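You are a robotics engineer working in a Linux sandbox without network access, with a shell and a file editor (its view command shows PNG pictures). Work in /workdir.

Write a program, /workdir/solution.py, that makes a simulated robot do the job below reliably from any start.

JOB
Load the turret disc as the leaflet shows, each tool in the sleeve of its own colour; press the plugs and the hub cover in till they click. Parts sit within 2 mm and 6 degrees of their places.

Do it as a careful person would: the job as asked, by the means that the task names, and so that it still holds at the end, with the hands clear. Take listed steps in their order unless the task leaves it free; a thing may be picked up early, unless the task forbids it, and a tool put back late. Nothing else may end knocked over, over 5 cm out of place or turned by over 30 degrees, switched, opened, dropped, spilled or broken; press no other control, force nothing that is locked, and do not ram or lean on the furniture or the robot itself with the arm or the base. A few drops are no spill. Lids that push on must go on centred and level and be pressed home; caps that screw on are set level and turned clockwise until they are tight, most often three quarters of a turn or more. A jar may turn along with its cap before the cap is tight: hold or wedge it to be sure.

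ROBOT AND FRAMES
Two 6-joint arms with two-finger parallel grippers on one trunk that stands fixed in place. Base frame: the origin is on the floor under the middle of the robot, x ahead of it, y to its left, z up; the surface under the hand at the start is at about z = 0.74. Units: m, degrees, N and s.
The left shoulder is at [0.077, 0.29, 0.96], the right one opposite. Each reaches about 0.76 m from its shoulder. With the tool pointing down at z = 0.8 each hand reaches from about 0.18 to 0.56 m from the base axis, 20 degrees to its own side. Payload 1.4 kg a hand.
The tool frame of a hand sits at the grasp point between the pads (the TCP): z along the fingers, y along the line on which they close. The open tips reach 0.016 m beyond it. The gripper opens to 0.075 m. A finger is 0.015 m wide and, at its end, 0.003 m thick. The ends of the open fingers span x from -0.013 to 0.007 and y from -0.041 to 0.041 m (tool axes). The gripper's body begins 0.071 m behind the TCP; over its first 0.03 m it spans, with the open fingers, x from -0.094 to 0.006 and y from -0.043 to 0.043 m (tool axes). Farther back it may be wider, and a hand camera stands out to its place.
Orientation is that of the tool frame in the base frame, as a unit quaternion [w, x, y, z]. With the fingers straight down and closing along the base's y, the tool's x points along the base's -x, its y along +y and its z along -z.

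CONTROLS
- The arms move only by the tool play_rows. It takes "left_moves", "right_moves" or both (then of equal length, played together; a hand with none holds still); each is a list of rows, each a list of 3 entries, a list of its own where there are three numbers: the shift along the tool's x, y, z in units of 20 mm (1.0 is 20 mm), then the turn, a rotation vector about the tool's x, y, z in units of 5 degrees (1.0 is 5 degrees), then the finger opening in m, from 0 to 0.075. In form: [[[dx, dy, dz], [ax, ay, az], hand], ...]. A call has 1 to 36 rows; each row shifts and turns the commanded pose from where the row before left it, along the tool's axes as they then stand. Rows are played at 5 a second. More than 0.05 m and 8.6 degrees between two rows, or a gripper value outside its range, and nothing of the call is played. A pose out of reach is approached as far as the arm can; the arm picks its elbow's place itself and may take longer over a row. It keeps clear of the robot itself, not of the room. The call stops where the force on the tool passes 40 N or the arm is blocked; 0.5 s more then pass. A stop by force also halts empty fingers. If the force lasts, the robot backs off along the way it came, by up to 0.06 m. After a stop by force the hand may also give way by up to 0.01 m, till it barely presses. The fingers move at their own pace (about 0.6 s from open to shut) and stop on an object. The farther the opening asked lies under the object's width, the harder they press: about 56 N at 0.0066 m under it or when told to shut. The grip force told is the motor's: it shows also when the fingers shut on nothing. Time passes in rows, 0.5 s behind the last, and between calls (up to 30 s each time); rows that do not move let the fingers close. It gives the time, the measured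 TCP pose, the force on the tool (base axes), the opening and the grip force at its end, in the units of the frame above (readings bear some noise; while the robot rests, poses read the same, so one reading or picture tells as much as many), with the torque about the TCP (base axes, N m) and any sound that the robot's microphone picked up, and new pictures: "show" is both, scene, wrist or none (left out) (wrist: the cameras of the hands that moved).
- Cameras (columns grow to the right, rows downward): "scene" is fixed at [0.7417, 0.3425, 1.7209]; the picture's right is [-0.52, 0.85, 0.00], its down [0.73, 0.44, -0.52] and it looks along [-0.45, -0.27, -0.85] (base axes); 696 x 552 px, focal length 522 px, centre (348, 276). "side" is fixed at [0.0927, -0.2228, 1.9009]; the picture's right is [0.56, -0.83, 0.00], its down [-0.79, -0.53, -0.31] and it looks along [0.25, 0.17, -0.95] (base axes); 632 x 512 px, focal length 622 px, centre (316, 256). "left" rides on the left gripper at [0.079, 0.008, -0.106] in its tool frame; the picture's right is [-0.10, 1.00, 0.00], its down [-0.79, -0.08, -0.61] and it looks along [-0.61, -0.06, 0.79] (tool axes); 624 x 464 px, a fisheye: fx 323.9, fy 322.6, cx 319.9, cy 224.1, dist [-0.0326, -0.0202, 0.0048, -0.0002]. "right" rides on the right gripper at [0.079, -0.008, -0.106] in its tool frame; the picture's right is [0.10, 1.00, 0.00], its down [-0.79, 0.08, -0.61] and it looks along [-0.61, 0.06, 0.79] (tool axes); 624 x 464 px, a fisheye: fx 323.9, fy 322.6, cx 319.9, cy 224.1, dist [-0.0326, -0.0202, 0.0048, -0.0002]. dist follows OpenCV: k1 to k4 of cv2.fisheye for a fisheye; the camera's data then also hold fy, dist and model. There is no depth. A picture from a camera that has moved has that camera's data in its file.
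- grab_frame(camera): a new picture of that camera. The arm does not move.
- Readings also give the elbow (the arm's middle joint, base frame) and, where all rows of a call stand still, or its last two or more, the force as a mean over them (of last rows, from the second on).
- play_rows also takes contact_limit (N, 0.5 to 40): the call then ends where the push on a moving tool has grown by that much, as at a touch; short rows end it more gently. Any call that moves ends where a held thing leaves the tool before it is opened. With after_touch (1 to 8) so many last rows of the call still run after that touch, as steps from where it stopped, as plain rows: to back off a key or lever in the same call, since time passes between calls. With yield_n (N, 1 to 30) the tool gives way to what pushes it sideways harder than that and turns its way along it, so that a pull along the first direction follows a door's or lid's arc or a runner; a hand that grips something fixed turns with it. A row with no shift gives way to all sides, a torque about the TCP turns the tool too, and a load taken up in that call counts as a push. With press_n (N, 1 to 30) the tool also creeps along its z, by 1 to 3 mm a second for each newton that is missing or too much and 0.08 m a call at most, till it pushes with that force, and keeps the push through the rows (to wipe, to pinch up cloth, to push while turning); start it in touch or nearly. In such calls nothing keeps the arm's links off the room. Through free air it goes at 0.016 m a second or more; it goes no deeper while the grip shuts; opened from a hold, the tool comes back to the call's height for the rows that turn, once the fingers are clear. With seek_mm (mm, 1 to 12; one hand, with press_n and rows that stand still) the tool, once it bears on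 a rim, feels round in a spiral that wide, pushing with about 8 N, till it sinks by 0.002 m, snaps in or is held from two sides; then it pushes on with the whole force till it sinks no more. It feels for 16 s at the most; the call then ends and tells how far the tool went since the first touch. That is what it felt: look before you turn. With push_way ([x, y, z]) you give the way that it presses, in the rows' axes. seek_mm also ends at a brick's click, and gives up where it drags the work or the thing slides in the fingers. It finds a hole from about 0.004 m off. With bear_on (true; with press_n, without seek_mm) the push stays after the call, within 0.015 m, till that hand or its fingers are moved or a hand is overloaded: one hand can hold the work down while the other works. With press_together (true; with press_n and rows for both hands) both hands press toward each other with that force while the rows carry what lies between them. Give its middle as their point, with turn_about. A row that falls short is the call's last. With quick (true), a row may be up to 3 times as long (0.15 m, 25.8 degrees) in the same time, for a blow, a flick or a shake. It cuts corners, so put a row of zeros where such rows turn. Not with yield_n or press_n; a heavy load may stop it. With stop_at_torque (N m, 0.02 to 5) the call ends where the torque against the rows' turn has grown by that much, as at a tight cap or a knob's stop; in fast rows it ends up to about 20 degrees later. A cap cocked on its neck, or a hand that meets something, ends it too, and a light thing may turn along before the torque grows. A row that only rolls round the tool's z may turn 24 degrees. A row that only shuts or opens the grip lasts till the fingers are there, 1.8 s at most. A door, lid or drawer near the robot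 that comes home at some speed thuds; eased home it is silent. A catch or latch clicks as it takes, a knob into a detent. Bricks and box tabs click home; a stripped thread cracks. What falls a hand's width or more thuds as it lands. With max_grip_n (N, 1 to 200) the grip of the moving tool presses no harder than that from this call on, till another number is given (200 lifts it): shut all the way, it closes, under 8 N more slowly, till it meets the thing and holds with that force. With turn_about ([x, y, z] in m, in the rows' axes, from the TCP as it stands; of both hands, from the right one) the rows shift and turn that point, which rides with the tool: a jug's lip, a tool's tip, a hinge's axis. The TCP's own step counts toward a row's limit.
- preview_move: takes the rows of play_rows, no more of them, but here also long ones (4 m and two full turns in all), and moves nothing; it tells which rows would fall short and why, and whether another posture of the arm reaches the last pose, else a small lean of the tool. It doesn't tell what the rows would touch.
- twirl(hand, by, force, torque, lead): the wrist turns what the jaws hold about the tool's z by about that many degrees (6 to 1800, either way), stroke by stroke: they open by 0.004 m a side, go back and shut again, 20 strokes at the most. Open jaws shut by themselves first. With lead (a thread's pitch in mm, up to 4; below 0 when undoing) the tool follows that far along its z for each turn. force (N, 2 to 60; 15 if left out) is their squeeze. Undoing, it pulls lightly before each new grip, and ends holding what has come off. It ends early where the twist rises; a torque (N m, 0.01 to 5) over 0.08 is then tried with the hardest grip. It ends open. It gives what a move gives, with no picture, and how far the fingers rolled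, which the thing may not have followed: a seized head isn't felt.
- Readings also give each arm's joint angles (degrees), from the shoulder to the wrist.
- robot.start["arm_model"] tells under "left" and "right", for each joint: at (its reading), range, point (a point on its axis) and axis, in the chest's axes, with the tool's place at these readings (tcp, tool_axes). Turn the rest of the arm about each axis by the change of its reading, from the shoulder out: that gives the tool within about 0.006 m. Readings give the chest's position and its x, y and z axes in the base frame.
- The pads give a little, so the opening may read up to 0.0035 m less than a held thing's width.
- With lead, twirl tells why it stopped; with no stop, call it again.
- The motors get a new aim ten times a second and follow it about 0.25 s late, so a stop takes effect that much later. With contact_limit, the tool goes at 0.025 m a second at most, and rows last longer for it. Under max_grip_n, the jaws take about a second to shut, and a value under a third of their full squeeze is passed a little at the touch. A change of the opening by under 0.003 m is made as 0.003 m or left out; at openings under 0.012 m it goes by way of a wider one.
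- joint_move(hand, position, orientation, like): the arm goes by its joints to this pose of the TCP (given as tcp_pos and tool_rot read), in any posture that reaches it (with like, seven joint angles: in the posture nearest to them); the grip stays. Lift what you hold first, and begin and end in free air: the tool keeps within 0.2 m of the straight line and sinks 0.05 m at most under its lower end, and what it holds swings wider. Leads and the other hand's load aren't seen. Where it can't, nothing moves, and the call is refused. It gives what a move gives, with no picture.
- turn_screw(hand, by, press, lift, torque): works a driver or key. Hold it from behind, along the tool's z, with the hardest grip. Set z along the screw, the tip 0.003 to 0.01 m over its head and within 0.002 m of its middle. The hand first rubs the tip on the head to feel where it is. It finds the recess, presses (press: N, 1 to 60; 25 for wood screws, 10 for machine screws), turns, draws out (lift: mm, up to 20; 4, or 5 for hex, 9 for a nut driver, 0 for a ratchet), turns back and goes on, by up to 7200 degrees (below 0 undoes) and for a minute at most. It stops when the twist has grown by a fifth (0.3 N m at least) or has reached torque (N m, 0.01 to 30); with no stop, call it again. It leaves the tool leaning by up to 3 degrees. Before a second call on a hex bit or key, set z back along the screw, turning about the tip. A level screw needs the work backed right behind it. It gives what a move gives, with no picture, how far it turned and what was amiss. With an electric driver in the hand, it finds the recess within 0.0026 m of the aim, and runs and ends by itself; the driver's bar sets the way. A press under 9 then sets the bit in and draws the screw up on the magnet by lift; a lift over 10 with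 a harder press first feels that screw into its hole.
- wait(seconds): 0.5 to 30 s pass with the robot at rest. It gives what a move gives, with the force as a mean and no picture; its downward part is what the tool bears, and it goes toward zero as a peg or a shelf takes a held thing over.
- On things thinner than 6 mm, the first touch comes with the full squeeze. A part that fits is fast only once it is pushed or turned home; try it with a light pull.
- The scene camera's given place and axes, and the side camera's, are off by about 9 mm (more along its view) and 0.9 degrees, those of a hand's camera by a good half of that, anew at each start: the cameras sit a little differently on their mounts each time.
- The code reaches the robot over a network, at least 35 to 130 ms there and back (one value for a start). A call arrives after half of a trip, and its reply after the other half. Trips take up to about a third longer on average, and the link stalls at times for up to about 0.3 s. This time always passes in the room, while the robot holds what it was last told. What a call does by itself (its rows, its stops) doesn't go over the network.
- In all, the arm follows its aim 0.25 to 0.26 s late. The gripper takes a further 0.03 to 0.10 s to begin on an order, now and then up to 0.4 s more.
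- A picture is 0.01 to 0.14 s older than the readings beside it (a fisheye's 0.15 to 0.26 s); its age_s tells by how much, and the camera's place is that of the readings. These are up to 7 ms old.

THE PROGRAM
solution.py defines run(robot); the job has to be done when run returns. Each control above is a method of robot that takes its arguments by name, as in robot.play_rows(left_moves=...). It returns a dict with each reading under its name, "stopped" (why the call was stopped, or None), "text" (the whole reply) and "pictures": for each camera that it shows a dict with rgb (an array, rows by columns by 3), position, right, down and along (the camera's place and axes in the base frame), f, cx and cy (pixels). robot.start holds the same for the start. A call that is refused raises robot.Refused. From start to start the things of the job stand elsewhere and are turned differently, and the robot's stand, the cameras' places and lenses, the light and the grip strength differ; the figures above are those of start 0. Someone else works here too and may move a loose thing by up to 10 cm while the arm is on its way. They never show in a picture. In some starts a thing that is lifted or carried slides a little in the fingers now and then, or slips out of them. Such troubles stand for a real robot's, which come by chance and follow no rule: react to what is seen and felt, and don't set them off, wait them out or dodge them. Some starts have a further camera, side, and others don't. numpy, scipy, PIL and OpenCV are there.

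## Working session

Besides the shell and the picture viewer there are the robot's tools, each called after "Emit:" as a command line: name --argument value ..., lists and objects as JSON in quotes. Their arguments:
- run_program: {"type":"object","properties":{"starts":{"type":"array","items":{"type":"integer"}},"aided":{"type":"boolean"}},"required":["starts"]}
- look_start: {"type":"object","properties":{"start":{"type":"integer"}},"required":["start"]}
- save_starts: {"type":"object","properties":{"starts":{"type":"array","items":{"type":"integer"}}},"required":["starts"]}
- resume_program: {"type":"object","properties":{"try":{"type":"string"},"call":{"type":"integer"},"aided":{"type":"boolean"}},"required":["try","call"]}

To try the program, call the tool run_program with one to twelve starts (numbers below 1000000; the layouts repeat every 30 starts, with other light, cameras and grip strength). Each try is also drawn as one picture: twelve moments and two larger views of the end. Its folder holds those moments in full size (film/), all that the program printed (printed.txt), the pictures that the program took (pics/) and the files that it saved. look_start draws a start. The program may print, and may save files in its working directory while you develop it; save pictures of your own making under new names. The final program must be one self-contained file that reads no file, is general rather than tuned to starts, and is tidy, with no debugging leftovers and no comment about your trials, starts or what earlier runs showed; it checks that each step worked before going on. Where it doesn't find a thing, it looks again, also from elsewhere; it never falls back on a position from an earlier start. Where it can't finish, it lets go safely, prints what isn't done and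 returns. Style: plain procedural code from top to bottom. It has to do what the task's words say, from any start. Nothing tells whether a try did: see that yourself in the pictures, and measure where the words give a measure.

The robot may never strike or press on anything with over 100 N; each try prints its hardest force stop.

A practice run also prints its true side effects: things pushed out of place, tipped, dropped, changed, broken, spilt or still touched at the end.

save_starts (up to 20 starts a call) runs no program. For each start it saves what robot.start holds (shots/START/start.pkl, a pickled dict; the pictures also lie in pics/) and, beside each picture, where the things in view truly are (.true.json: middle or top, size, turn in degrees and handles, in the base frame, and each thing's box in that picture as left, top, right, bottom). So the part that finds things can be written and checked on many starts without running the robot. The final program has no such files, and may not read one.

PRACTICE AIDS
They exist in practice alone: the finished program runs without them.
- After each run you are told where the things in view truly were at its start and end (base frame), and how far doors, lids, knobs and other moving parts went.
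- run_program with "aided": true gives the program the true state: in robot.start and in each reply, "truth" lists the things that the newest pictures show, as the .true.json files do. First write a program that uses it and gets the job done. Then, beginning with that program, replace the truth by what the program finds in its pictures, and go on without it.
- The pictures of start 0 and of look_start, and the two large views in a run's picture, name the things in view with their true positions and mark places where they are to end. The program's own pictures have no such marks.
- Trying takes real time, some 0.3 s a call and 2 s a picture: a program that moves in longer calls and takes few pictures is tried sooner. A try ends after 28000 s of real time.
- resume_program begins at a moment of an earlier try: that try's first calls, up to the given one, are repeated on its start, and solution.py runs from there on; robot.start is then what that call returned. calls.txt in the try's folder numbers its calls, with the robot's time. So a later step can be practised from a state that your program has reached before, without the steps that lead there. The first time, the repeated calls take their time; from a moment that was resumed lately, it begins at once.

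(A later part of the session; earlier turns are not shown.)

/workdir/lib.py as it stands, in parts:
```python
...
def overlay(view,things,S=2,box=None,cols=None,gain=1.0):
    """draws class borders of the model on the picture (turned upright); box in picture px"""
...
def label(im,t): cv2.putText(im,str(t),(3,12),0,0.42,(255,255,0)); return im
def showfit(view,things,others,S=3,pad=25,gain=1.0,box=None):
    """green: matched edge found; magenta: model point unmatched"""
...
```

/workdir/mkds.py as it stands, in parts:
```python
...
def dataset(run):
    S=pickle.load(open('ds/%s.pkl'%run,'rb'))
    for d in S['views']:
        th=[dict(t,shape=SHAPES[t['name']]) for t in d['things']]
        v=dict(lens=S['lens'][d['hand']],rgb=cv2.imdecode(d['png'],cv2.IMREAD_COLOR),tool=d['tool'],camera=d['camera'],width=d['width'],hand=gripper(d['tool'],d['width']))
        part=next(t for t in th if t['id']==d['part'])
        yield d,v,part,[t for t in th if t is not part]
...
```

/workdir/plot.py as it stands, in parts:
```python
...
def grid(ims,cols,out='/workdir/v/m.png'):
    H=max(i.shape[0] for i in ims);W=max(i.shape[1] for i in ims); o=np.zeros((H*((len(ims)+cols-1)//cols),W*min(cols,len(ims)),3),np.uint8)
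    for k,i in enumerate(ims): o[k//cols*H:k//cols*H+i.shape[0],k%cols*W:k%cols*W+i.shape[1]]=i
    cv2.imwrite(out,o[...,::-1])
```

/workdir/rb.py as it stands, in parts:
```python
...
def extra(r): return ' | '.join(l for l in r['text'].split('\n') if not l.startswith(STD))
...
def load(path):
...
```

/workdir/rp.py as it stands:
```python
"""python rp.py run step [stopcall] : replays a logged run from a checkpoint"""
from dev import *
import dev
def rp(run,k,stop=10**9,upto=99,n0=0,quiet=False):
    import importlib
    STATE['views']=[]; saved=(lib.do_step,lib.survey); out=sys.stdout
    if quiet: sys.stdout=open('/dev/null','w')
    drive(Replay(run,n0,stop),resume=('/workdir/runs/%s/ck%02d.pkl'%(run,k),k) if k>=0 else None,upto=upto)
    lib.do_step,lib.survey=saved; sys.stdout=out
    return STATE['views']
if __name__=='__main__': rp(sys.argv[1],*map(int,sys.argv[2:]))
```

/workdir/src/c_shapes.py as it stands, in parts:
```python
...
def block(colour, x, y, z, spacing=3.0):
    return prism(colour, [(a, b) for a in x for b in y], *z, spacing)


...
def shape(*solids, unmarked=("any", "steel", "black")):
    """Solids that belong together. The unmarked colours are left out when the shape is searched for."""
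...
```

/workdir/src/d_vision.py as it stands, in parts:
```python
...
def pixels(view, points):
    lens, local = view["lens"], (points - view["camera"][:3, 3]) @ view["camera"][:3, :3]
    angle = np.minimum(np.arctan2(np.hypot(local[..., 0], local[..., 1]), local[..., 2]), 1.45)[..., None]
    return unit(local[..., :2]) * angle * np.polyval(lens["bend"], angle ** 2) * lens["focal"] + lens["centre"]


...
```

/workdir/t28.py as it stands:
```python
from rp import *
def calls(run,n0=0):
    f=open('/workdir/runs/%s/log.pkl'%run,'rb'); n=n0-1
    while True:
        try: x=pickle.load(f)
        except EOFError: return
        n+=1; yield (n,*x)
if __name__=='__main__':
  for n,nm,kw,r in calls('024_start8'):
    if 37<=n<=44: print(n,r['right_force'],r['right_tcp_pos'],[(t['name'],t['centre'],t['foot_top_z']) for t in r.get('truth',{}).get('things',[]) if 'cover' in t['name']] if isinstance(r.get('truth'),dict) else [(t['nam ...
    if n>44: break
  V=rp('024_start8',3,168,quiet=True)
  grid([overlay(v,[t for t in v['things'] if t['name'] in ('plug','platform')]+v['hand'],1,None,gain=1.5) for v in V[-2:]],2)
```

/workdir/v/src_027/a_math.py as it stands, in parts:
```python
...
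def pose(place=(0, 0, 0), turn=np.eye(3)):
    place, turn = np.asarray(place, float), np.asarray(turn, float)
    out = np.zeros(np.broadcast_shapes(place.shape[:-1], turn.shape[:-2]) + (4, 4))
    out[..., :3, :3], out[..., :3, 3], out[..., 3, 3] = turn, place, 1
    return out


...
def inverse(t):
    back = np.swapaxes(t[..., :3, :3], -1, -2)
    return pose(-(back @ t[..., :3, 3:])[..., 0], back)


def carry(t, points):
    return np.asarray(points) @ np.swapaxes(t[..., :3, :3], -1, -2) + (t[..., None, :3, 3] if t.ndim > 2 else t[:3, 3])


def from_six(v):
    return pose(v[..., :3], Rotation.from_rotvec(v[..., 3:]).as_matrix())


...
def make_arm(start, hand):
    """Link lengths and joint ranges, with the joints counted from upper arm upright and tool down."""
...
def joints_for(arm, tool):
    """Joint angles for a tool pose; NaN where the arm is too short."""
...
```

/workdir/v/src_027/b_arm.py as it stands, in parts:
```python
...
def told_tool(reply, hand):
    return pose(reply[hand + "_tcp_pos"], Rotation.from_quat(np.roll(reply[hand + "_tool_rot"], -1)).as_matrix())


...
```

```bash
cd /workdir; export OMP_NUM_THREADS=1 OPENBLAS_NUM_THREADS=1
cat > t31.py <<'E'
from t28 import *
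def lags(run,lo,hi,hand,n0=0):
   cmd={}
   for n,nm,kw,r in calls(run,n0):
    if nm=='start': cmd={h:told_tool(r,h) for h in HANDS}; arms={h:make_arm(r,h) for h in HANDS}
    if nm=='joint_move': cmd[kw['hand']]=told_tool({kw['hand']+'_tcp_pos':kw['position'],kw['hand']+'_tool_rot':kw['orientation']},kw['hand'])
    if nm!='play_rows': continue
    for h in HANDS:
      rows=kw.get(h+'_moves')
      if not rows: continue
      for m in rows: cmd[h]=cmd[h]@from_six(np.r_[np.array(m[0])*0.02,np.array(m[1])*5*DEG])
      if r['stopped']: cmd[h]=told_tool(r,h)
      T=told_tool(r,h)
      if lo<=n<=hi and h==hand: q=joints_for(arms[h],T); print(n,len(rows),'z%.1f'%(T[2,3]*1000),mm(cmd[h][:3,3]-T[:3,3]),deg(joints_for(arms[h],cmd[h])-q),deg(q),r[h+'_force'],r['time'],extra(r)[:60] if r['stopped'] else '')
    if n>hi: break
if __name__=='__main__':
  for a in sys.argv[1:]:
    run,lo,hi,h=a.split(':'); lags(run,int(lo),int(hi),h); print()
E
python t31.py 027_start12:387:399:right 027_start11:56:82:left 027_start7:418:423:right
```

```text
387 17 z926.8 (1.1 4.2 4.0) [0.2 1.3 -3.3 1.3 -0.1 -0.2] [50.2 56.5 -54.8 -30.9 -1.9 -2.8] [-10.0, -10.2, -4.8] 751.1 
388 5 z898.4 (1.6 3.3 0.1) [0.1 1.5 -2.9 1.2 -0.2 -0.2] [50.5 58.2 -51.6 -34.7 -2.1 -3.0] [7.6, 7.6, 2.5] 752.9 
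389 5 z885.3 (2.7 2.9 4.4) [-0.0 0.7 -2.1 0.7 0.0 -0.3] [50.6 59.0 -50.4 -35.8 -2.4 -3.0] [2.5, 2.7, 0.2] 754.5 
390 3 z886.0 (2.5 5.3 8.5) [0.1 0.7 -2.9 1.0 0.0 -0.3] [50.4 57.4 -47.5 -37.8 -1.8 -3.3] [-9.5, -9.9, -3.4] 756.2 
391 3 z896.1 (2.0 2.7 2.1) [-0.0 0.5 -1.2 0.1 0.1 -0.1] [50.5 57.7 -50.1 -36.5 -1.8 -3.3] [-1.5, -0.4, -0.6] 757.5 
392 4 z907.0 (3.5 2.3 4.0) [-0.2 1.3 -3.2 1.4 0.2 0.1] [50.6 57.7 -52.6 -33.3 -2.0 -3.4] [-8.3, -9.4, -3.3] 758.9 
393 4 z941.2 (3.3 2.8 6.0) [-0.1 1.0 -3.0 1.0 0.1 -0.0] [50.7 55.3 -55.6 -29.5 -2.1 -3.3] [-8.1, -9.3, -4.4] 760.6 
394 5 z929.6 (3.0 2.2 1.5) [-0.1 1.3 -2.7 0.9 -0.0 -0.1] [50.6 56.3 -55.0 -30.7 -1.6 -3.0] [-3.3, -2.5, -0.5] 762.2 
395 5 z895.6 (4.1 1.3 0.8) [-0.1 1.3 -2.6 1.0 -0.3 -0.1] [50.5 58.3 -51.3 -35.0 -1.6 -3.1] [-0.2, -0.2, -1.1] 764.0 
396 5 z888.0 (4.2 1.5 2.5) [-0.2 1.0 -2.2 0.8 -0.1 -0.1] [50.4 58.5 -50.0 -36.1 -2.1 -3.1] [0.0, 1.1, 0.0] 765.6 
397 3 z884.8 (4.0 1.6 7.2) [-0.2 0.4 -2.0 0.8 0.0 -0.1] [50.4 57.9 -48.0 -37.9 -2.0 -3.2] [1.4, 3.7, 0.2] 766.9 
398 3 z886.1 (4.3 3.1 10.5) [-0.2 0.1 -2.2 0.7 0.1 -0.0] [50.3 57.4 -47.3 -38.0 -2.0 -3.3] [0.2, 0.3, -2.4] 768.2 
399 3 z894.0 (3.3 3.0 5.9) [-0.1 0.1 -1.3 -0.0 0.2 -0.1] [50.3 57.1 -48.5 -37.4 -2.0 -3.2] [3.8, 4.3, 1.5] 769.4 

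56 10 z918.9 (0.4 1.0 -4.2) [0.1 -0.7 2.3 -1.6 0.0 0.1] [-32.1 60.1 -60.8 -24.8 2.2 0.6] [5.0, -3.9, 2.7] 143.8 
57 8 z833.0 (0.5 1.6 -2.8) [0.2 0.2 0.3 -0.3 -0.2 -0.0] [-32.1 59.7 -41.2 -40.6 3.2 0.8] [-0.4, -0.1, 0.6] 146.1 
58 5 z832.6 (-0.2 1.9 -6.2) [0.1 0.6 0.1 -0.2 0.2 -0.0] [-31.8 59.9 -41.3 -40.9 2.5 0.7] [0.3, -0.2, 2.1] 147.8 
59 3 z832.6 (-0.2 1.9 -6.2) [0.1 0.6 0.1 -0.2 0.2 -0.0] [-31.8 59.9 -41.3 -40.9 2.5 0.7] [0.3, -1.1, 1.4] 149.1 
60 3 z832.2 (-0.9 3.1 -9.5) [0.2 0.5 1.1 -0.9 0.1 -0.2] [-31.9 58.2 -37.7 -44.2 2.8 0.8] [2.0, -1.3, 3.3] 150.4 
61 3 z831.8 (-2.2 3.7 -12.5) [0.1 1.0 0.7 -0.4 0.2 -0.2] [-32.0 57.5 -36.2 -45.5 2.8 0.7] [0.3, -0.7, 3.4] 151.6 
62 3 z831.7 (-4.2 3.7 -15.4) [-0.0 1.4 0.4 0.0 0.3 -0.2] [-31.9 57.6 -36.3 -45.4 2.8 0.6] [-1.4, 1.0, 3.7] 152.8 
63 5 z830.9 (-5.0 4.5 -28.6) [0.0 2.7 0.9 -1.1 0.3 -0.1] [-31.9 56.9 -34.7 -47.0 2.8 0.5] [-3.4, 1.2, 6.6] 154.5 
64 6 z830.4 (-30.2 19.3 -47.1) [0.1 4.0 1.7 3.9 -0.2 0.1] [-32.0 58.6 -38.2 -43.9 2.6 0.6] [-4.5, 2.9, 10.5] 156.3 
65 7 z831.4 (-11.2 7.1 -19.9) [0.0 1.5 1.0 1.2 -0.1 -0.2] [-32.1 58.8 -38.8 -43.5 2.8 0.8] [-10.3, 7.8, 2.7] 158.3 
66 3 z831.7 (-11.5 6.9 -20.2) [0.0 1.6 0.8 1.3 -0.1 -0.1] [-32.1 58.7 -38.7 -43.7 2.8 0.8] [-3.0, 1.6, 3.9] 159.6 
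67 3 z832.2 (-5.1 4.5 -12.9) [0.1 0.8 1.0 -0.0 0.1 -0.1] [-32.0 58.3 -37.9 -44.4 2.7 0.6] [1.4, -0.9, 2.9] 161.0 
68 3 z831.9 (-8.8 6.1 -15.9) [0.1 1.0 1.1 0.8 -0.0 0.1] [-32.0 57.5 -36.2 -45.8 2.7 0.5] [1.8, -2.0, 4.3] 162.2 
69 3 z831.6 (-11.9 8.0 -18.5) [0.1 1.5 0.5 2.0 -0.2 0.2] [-32.0 57.3 -35.7 -46.2 2.8 0.6] [3.1, -1.9, 4.4] 163.4 
70 3 z831.4 (-15.3 9.2 -20.7) [0.1 1.6 0.8 2.4 -0.3 0.1] [-32.0 57.7 -36.5 -45.4 2.7 0.8] [0.7, -0.9, 3.6] 164.7 
71 6 z842.1 (1.2 -0.6 4.4) [0.0 -0.4 -0.2 0.1 -0.0 -0.1] [-32.0 57.7 -39.1 -42.4 2.7 0.9] [2.0, -0.9, -2.4] 166.5 
72 6 z916.0 (1.4 -0.3 6.2) [0.0 -0.1 -1.2 0.6 0.1 0.1] [-32.0 58.6 -57.4 -26.1 2.6 0.8] [-1.1, 1.1, -0.7] 168.4 
73 5 z915.7 (1.1 0.7 -0.2) [0.1 0.2 -0.4 0.1 -0.1 -0.2] [-32.0 58.9 -57.8 -26.3 2.2 0.9] [0.1, -1.6, 0.9] 170.0 
74 7 z843.2 (1.3 0.5 -2.2) [0.1 0.7 -0.8 0.3 0.0 -0.0] [-31.8 60.2 -44.1 -39.8 2.5 0.6] [-6.6, 3.7, -0.2] 172.2 
75 5 z836.0 (1.1 1.0 -2.3) [0.1 0.4 -0.3 -0.0 0.1 0.1] [-31.8 60.8 -43.7 -40.6 2.5 0.7] [0.5, 0.4, 0.6] 173.8 
76 3 z830.7 (0.8 1.2 2.8) [0.1 0.0 -0.7 0.7 0.1 -0.0] [-31.6 59.6 -39.9 -44.2 2.2 0.9] [5.0, -2.2, -0.2] 175.1 
77 3 z833.0 (1.6 1.4 5.7) [0.2 -0.6 -0.1 0.2 0.0 -0.2] [-31.7 59.6 -40.5 -43.2 2.3 1.0] [10.9, -7.1, -0.5] 176.4 
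78 3 z836.0 (2.0 0.2 5.6) [0.1 -0.8 0.4 -0.4 -0.0 -0.4] [-31.6 59.1 -40.3 -43.0 2.3 0.9] [1.8, -1.0, -0.1] 177.6 
79 5 z830.3 (0.3 1.6 -2.7) [0.1 0.2 0.3 -0.3 -0.0 -0.3] [-31.6 58.7 -38.0 -45.9 2.3 0.8] [0.6, -0.7, 0.4] 179.2 
80 7 z819.6 (-30.8 18.6 -38.4) [0.1 2.8 2.0 4.4 -0.3 0.1] [-31.7 60.7 -39.7 -44.8 2.1 0.8] [-8.7, 5.9, 6.7] 181.3 
81 5 z818.2 (-44.8 26.3 -64.4) [-0.0 5.4 2.8 4.9 -0.3 0.2] [-31.7 59.6 -37.1 -46.9 2.1 0.7] [-5.2, 4.0, 13.2] 183.1 
82 6 z814.2 (-71.2 43.7 -92.0) [0.3 8.4 4.1 7.8 -0.9 0.3] [-32.0 59.7 -36.6 -46.6 2.4 0.7] [1.5, -1.3, 21.8] 184.9 

418 11 z952.7 (1.9 0.3 8.7) [-0.0 -0.7 -0.5 -0.0 0.0 0.2] [24.4 45.8 -43.4 -21.3 0.6 7.4] [3.6, 1.3, -0.7] 750.6 
419 4 z929.6 (3.0 0.9 2.5) [-0.1 -0.1 -0.3 -0.4 0.1 0.1] [24.3 47.8 -41.9 -23.9 1.1 7.5] [0.5, 1.3, 0.4] 752.0 
420 5 z919.1 (2.4 0.3 1.9) [-0.1 0.1 -0.6 -0.1 0.2 0.0] [24.2 48.2 -40.2 -25.9 1.1 7.6] [0.5, 0.0, 0.6] 753.6 
421 3 z917.7 (2.0 1.1 3.4) [-0.0 -0.9 0.9 -1.2 0.1 -0.3] [24.1 48.2 -40.0 -25.7 1.1 7.7] [11.7, 6.3, 1.9] 754.8 
422 3 z913.3 (2.6 1.4 9.3) [-0.0 -1.1 -0.0 -0.5 0.2 -0.1] [24.1 47.5 -37.5 -27.6 1.0 7.2] [3.2, 2.2, -1.5] 756.0 
423 4 z926.6 (2.7 0.8 3.6) [-0.1 -0.1 -0.5 -0.2 0.2 0.1] [24.2 48.3 -42.2 -23.0 0.8 7.1] [-4.0, -1.3, -2.6] 757.3 
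```

```bash
cd /workdir; export OMP_NUM_THREADS=1 OPENBLAS_NUM_THREADS=1
L(){ awk -v a=$2 -v b=$3 '$1+0>=a&&$1+0<=b' runs/027_start$1/out.txt | grep observe | cut -c1-150; echo; }; L 11 54 76
cat > t42.py <<'E'
"""python t42.py name kind starts.. : crops with fits"""
from mkds import *
def crops(name,kind,runs,S=3,half=(45,60),most=12,only=None):
    ims=[]
    for run in runs:
        for d,v,part,rest in dataset(run):
            if d['kind']==kind and part['name']==name and (only is None or d['n'] in only):
                part['pose']=d['after']; u=pixels(v,carry(part['pose'],part['shape']['middle'])).astype(int)
                ims.append(label(showfit(v,[part],rest,S,gain=1.4,box=(u[0]-half[0],max(0,u[1]-half[1]),u[0]+half[0],u[1]+half[1])),'%s %d'%(run[4:],d['n'])))
    return ims[:most]
if __name__=='__main__': grid(crops(sys.argv[1],sys.argv[2],sys.argv[3:],most=15),5)
E
python t42.py "white tool" grip 027_start18 027_start7 027_start12
```

```text
  56   observe (1.9 -1.5 6.9) [-1.2 -1.1 -0.0] 0.55 364
  58   observe (0.3 -2.2 -0.1) [2.2 -0.5 0.1] 0.12 77
  59   observe (1.2 -1.4 -1.1) [1.3 -0.8 0.5] 0.12 77
  65   observe (-1.3 -4.4 -4.5) [1.2 -0.5 -0.3] 0.17 109
  66   observe (-0.7 -5.8 -4.2) [1.7 -0.1 -0.1] 0.17 113
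  73   observe (-3.0 -0.2 -0.4) [-0.2 -0.2 -0.2] 0.79 574
  75   observe (-0.1 0.3 -0.4) [0.1 -0.1 0.1] 0.71 461
```

View /workdir/v/m.png

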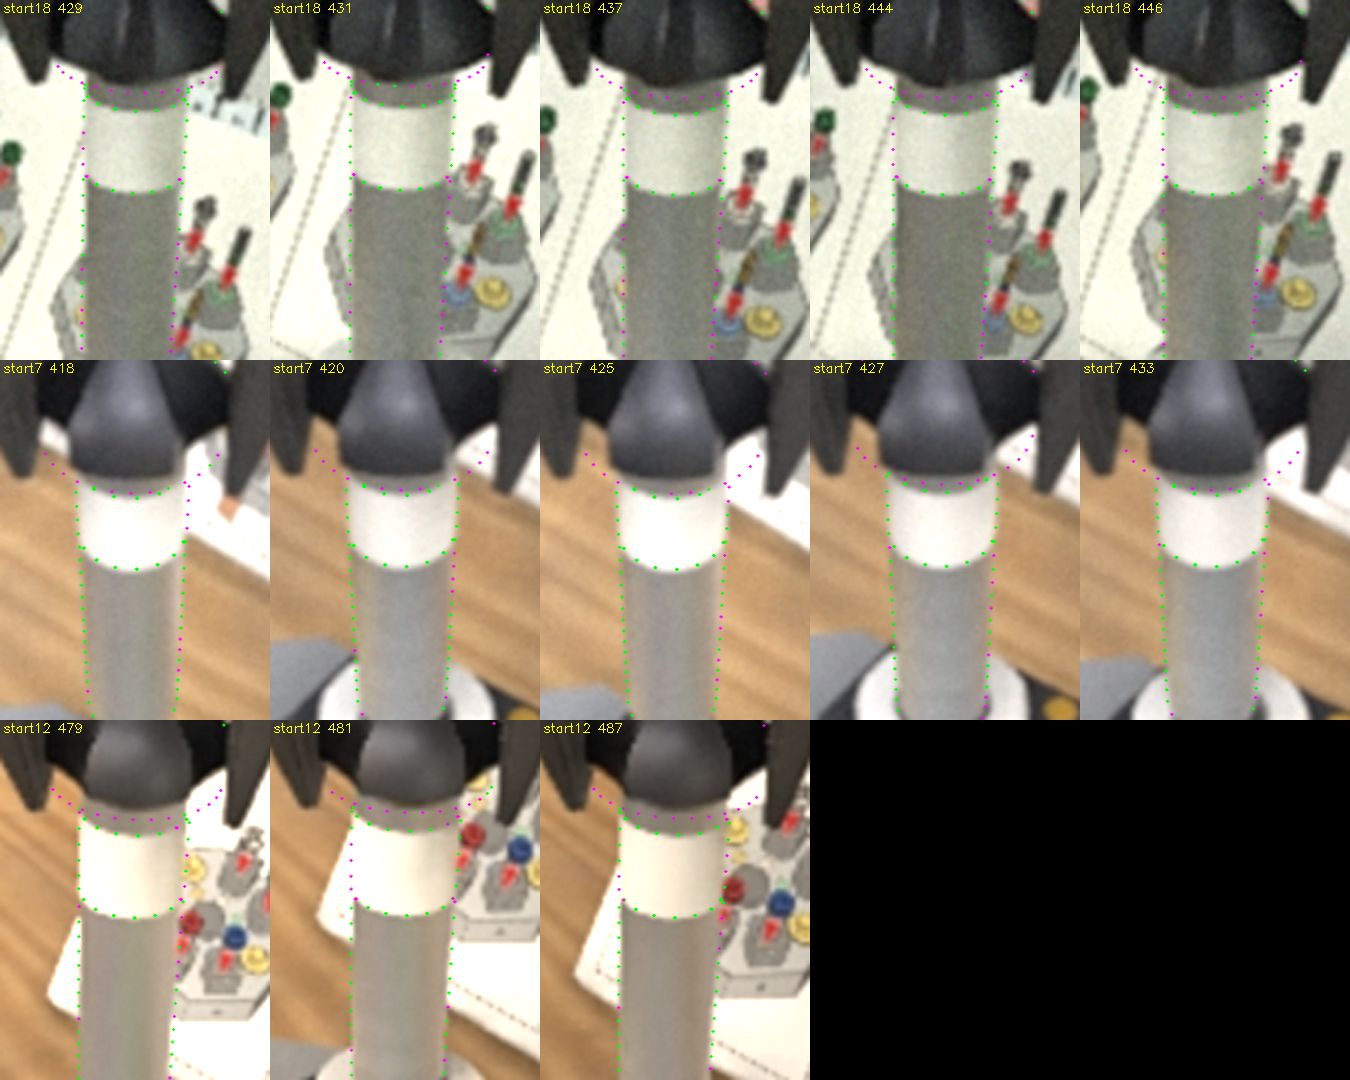

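```bash
cd /workdir; export OMP_NUM_THREADS=1 OPENBLAS_NUM_THREADS=1
cat > t43.py <<'E'
from t28 import *
import re
rows=[]
for run in sys.argv[1:]:
    obs={}
    for l in open('runs/%s/out.txt'%run):
        m=re.match(r'\s*(\d+)\s+observe \((.*?)\) \[(.*?)\] (\S+) (\S+)',l)
        if m: obs[int(m[1])]=(np.array(m[2].split(),float),np.array(m[3].split(),float),float(m[4]),float(m[5]))
    prev=None
    for n,nm,kw,r in calls(run):
        if nm=='start': arms={h:make_arm(r,h) for h in HANDS}
        if n in obs and nm=='play_rows':
            h='left' if 'left_moves' in kw else 'right'; T=told_tool(r,h); q=joints_for(arms[h],T); mv=kw[h+'_moves']
            # joint steps of the last rows
            Ts=[T]
            for m in mv[::-1][:7]: Ts.append(Ts[-1]@inverse(from_six(np.r_[np.array(m[0])*0.02,np.array(m[1])*5*DEG])))
            dq=np.abs(np.diff(joints_for(arms[h],np.array(Ts)),axis=0)).max(1)/DEG
            rows.append((run[9:],n,obs[n][2],obs[n][3],np.linalg.norm(obs[n][0]),q[2]/DEG,len(mv),r['time']-prev,dq[2:].round(0),obs.get(n+1)))
        prev=r.get('time',prev)
S=np.array([x[2] for x in rows]); C=np.array([x[4] for x in rows]); print(len(rows),np.percentile(S,[1,5,10,50]),np.percentile(C,[50,90,99]))
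for x in rows:
    if x[2]<0.5 or x[4]>6: print('%s %d share %.2f amt %d corr %.1f j3 %.0f rows %d t %.1f'%x[:8],x[8],'next %.1f %.2f'%(np.linalg.norm(x[9][0]),x[9][2]) if x[9] else '')
E
python t43.py 027_start{7,10,11,12,15,16,18} 2>&1 | head -70
```

```text
1057 [0.491 0.58  0.61  0.72 ] [1.4   3.694 6.22 ]
10 139 share 0.82 amt 419 corr 6.4 j3 -58 rows 18 t 4.2 [2. 3. 4. 4. 4.] 
10 251 share 0.21 amt 152 corr 7.7 j3 -55 rows 13 t 3.2 [3. 6. 8. 9. 9.] next 2.5 0.63
10 263 share 0.12 amt 89 corr 6.3 j3 -14 rows 8 t 2.2 [ 4.  8. 10. 11. 10.] next 1.2 0.77
10 363 share 0.11 amt 52 corr 2.3 j3 -58 rows 9 t 2.4 [ 6. 10. 11. 10. 10.] next 6.1 0.65
10 364 share 0.65 amt 342 corr 6.1 j3 -59 rows 3 t 1.2 [0.] next 2.8 0.54
10 376 share 0.24 amt 279 corr 8.3 j3 22 rows 11 t 2.8 [ 3.  7.  9. 10. 10.] next 2.4 0.72
11 56 share 0.55 amt 364 corr 7.3 j3 -61 rows 10 t 2.7 [ 7. 13. 14. 12. 11.] 
11 58 share 0.12 amt 77 corr 2.2 j3 -41 rows 5 t 1.7 [0. 0. 0.] next 2.1 0.12
11 59 share 0.12 amt 77 corr 2.1 j3 -41 rows 3 t 1.3 [0.] 
11 65 share 0.17 amt 109 corr 6.4 j3 -39 rows 7 t 2.0 [0. 1. 1. 1. 0.] next 7.2 0.17
11 66 share 0.17 amt 113 corr 7.2 j3 -39 rows 3 t 1.3 [0.] 
11 298 share 0.67 amt 759 corr 7.6 j3 -54 rows 15 t 3.6 [2. 3. 4. 4. 4.] 
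11 437 share 0.65 amt 187 corr 6.2 j3 -26 rows 14 t 3.6 [2. 4. 5. 5. 5.] next 4.9 0.66
11 477 share 0.67 amt 193 corr 6.0 j3 -25 rows 14 t 3.6 [2. 4. 5. 5. 5.] next 5.1 0.66
11 487 share 0.67 amt 193 corr 6.1 j3 -25 rows 14 t 3.7 [2. 4. 5. 5. 5.] next 5.2 0.67
11 497 share 0.66 amt 190 corr 6.1 j3 -25 rows 14 t 3.6 [2. 4. 5. 5. 5.] next 5.5 0.65
11 527 share 0.67 amt 192 corr 6.1 j3 -24 rows 14 t 3.7 [2. 4. 5. 5. 5.] next 5.4 0.65
11 537 share 0.66 amt 191 corr 6.1 j3 -24 rows 14 t 3.6 [2. 4. 5. 5. 5.] next 5.1 0.66
15 430 share 0.33 amt 294 corr 11.7 j3 19 rows 11 t 2.9 [ 4.  7.  9. 10. 10.] next 1.9 0.70
15 508 share 0.66 amt 451 corr 10.2 j3 -0 rows 9 t 2.6 [2. 4. 5. 5. 5.] next 3.5 0.72
15 541 share 0.57 amt 153 corr 12.3 j3 -28 rows 9 t 2.6 [2. 4. 5. 5. 5.] next 1.8 0.63
16 108 share 0.20 amt 94 corr 3.2 j3 -60 rows 9 t 2.6 [2. 5. 6. 6. 6.] next 3.4 0.70
18 398 share 0.48 amt 218 corr 1.0 j3 -37 rows 9 t 2.5 [1. 2. 3. 3. 3.] 
```

```bash
cd /workdir; export OMP_NUM_THREADS=1 OPENBLAS_NUM_THREADS=1
python - <<'E'
from t42 import *
ims=[]
for run in ['027_start%d'%s for s in (7,10,12,18)]:
    k=0
    for d,v,part,rest in dataset(run):
        if part['name']=='white tool' and (d['kind']=='seated' or d['kind']=='confirm' and k<2):
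            k+=1; part['pose']=d['after']; u=pixels(v,carry(part['pose'],[0,0,0.062])).astype(int); h=int(7.5/np.linalg.norm(v['camera'][:3,3]-carry(part['pose'],[0,0,0.062])))
            im=showfit(v,[part],rest,6,gain=1.6,box=(u[0]-h,max(0,u[1]-h),u[0]+h,u[1]+h)); ims.append(label(cv2.resize(im,(340,340),interpolation=cv2.INTER_AREA),'%s %d %s'%(run[4:],d['n'],d['kind'])))
grid(ims[:12],4)
E
```

```text
(no output)
```

View /workdir/v/m.png

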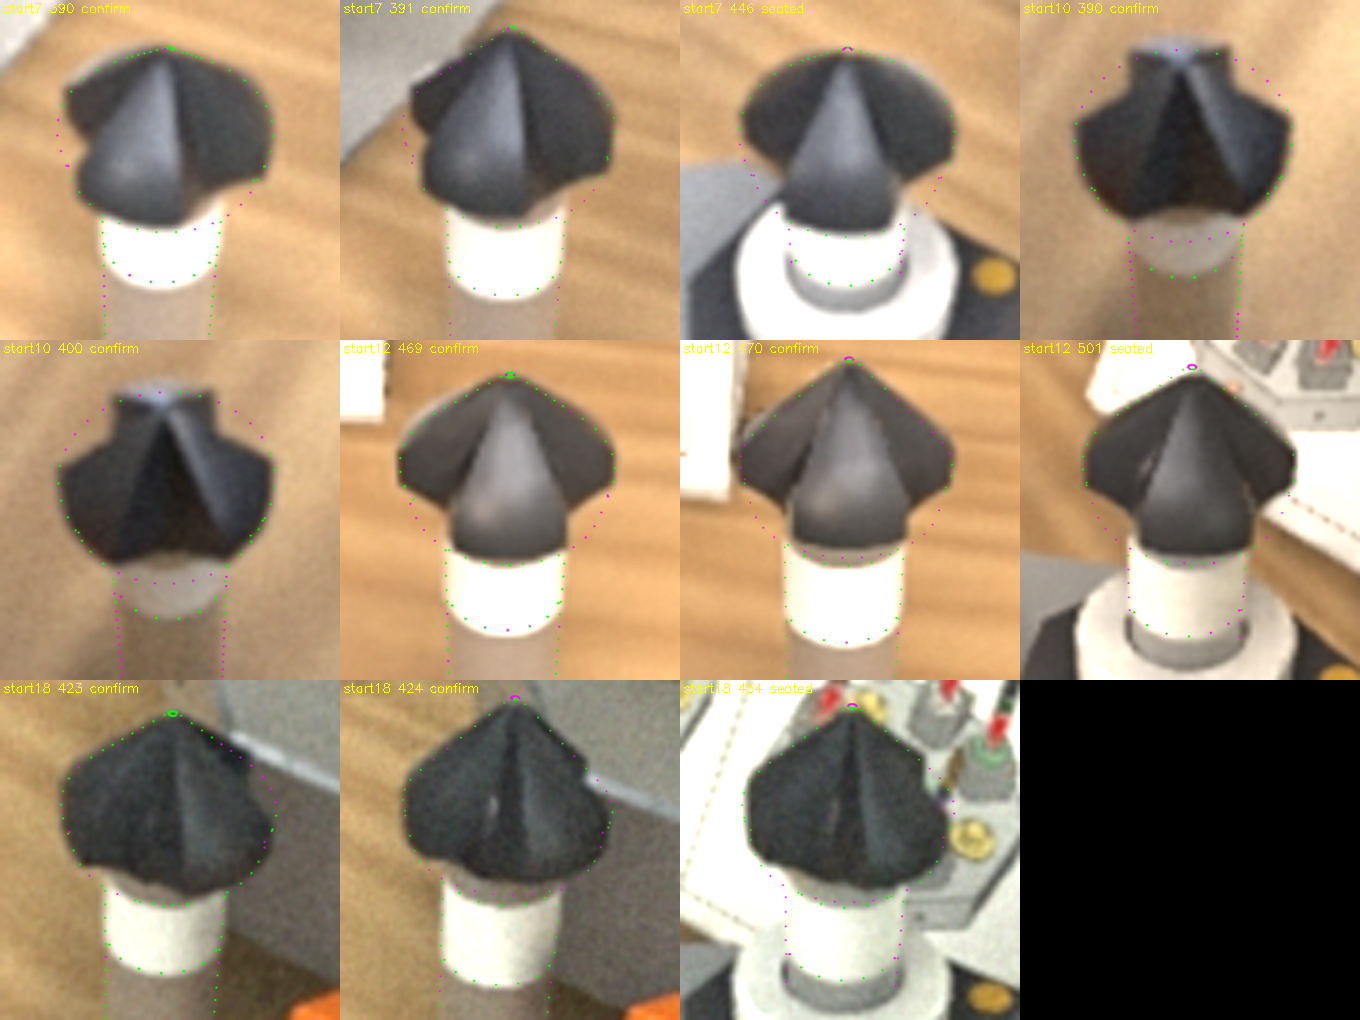

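```bash
cd /workdir; export OMP_NUM_THREADS=1 OPENBLAS_NUM_THREADS=1
python - <<'E'
from t42 import *
ims=[]
form=shape(block("dark", (-200, 165), (-430, 430), (60, 120), 4))
for run in ['027_start%d'%s for s in (13,15,16,10,12,11)]:
    V=[]
    for d,v,part,rest in dataset(run):
        c=v['camera'][:3,3]
        if c[0]<0.24 and (not V or np.linalg.norm(V[-1]['camera'][:3,3]-c)>0.01): V.append(dict(v,rest=[t for t in rest if t['name']!='platform'],n=d['n']))
    job=pickle.load(open('v/job%s.pkl'%run.split('start')[1],'rb'))
    print(run,[mm(v['camera'][:3,3]) for v in V[:4]])
    for v in V[:2]:
        t=dict(name='p',shape=form,pose=pose([0,0,TABLE])); ims.append(label(cv2.resize(overlay(v,[t],1,gain=1.5),None,fx=0.7,fy=0.7),'%s %d %s'%(run[4:],v['n'],mm(v['camera'][:3,3]))))
grid(ims[:9],3)
E
```

```text
027_start13 ['(217.4 -299.4 990.4)', '(221.1 -296.3 895.7)', '(217.4 56.8 991.4)', '(216.7 58.6 893.1)']
027_start15 ['(207.6 -221.1 983.7)', '(208.0 -214.9 886.0)', '(148.0 318.9 1029.6)', '(150.7 321.5 914.2)']
027_start16 ['(235.5 -31.4 979.2)', '(236.5 -34.9 880.3)', '(217.0 272.0 983.4)', '(219.4 273.4 885.1)']
027_start10 ['(230.3 359.1 985.2)', '(233.6 358.8 888.1)', '(234.1 404.2 977.1)', '(235.7 404.5 942.3)']
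027_start12 ['(207.9 318.8 987.6)', '(209.6 318.9 886.3)', '(210.0 354.6 985.3)', '(214.0 354.2 886.8)']
027_start11 ['(238.5 -201.0 980.5)', '(239.5 -201.0 880.7)']
```

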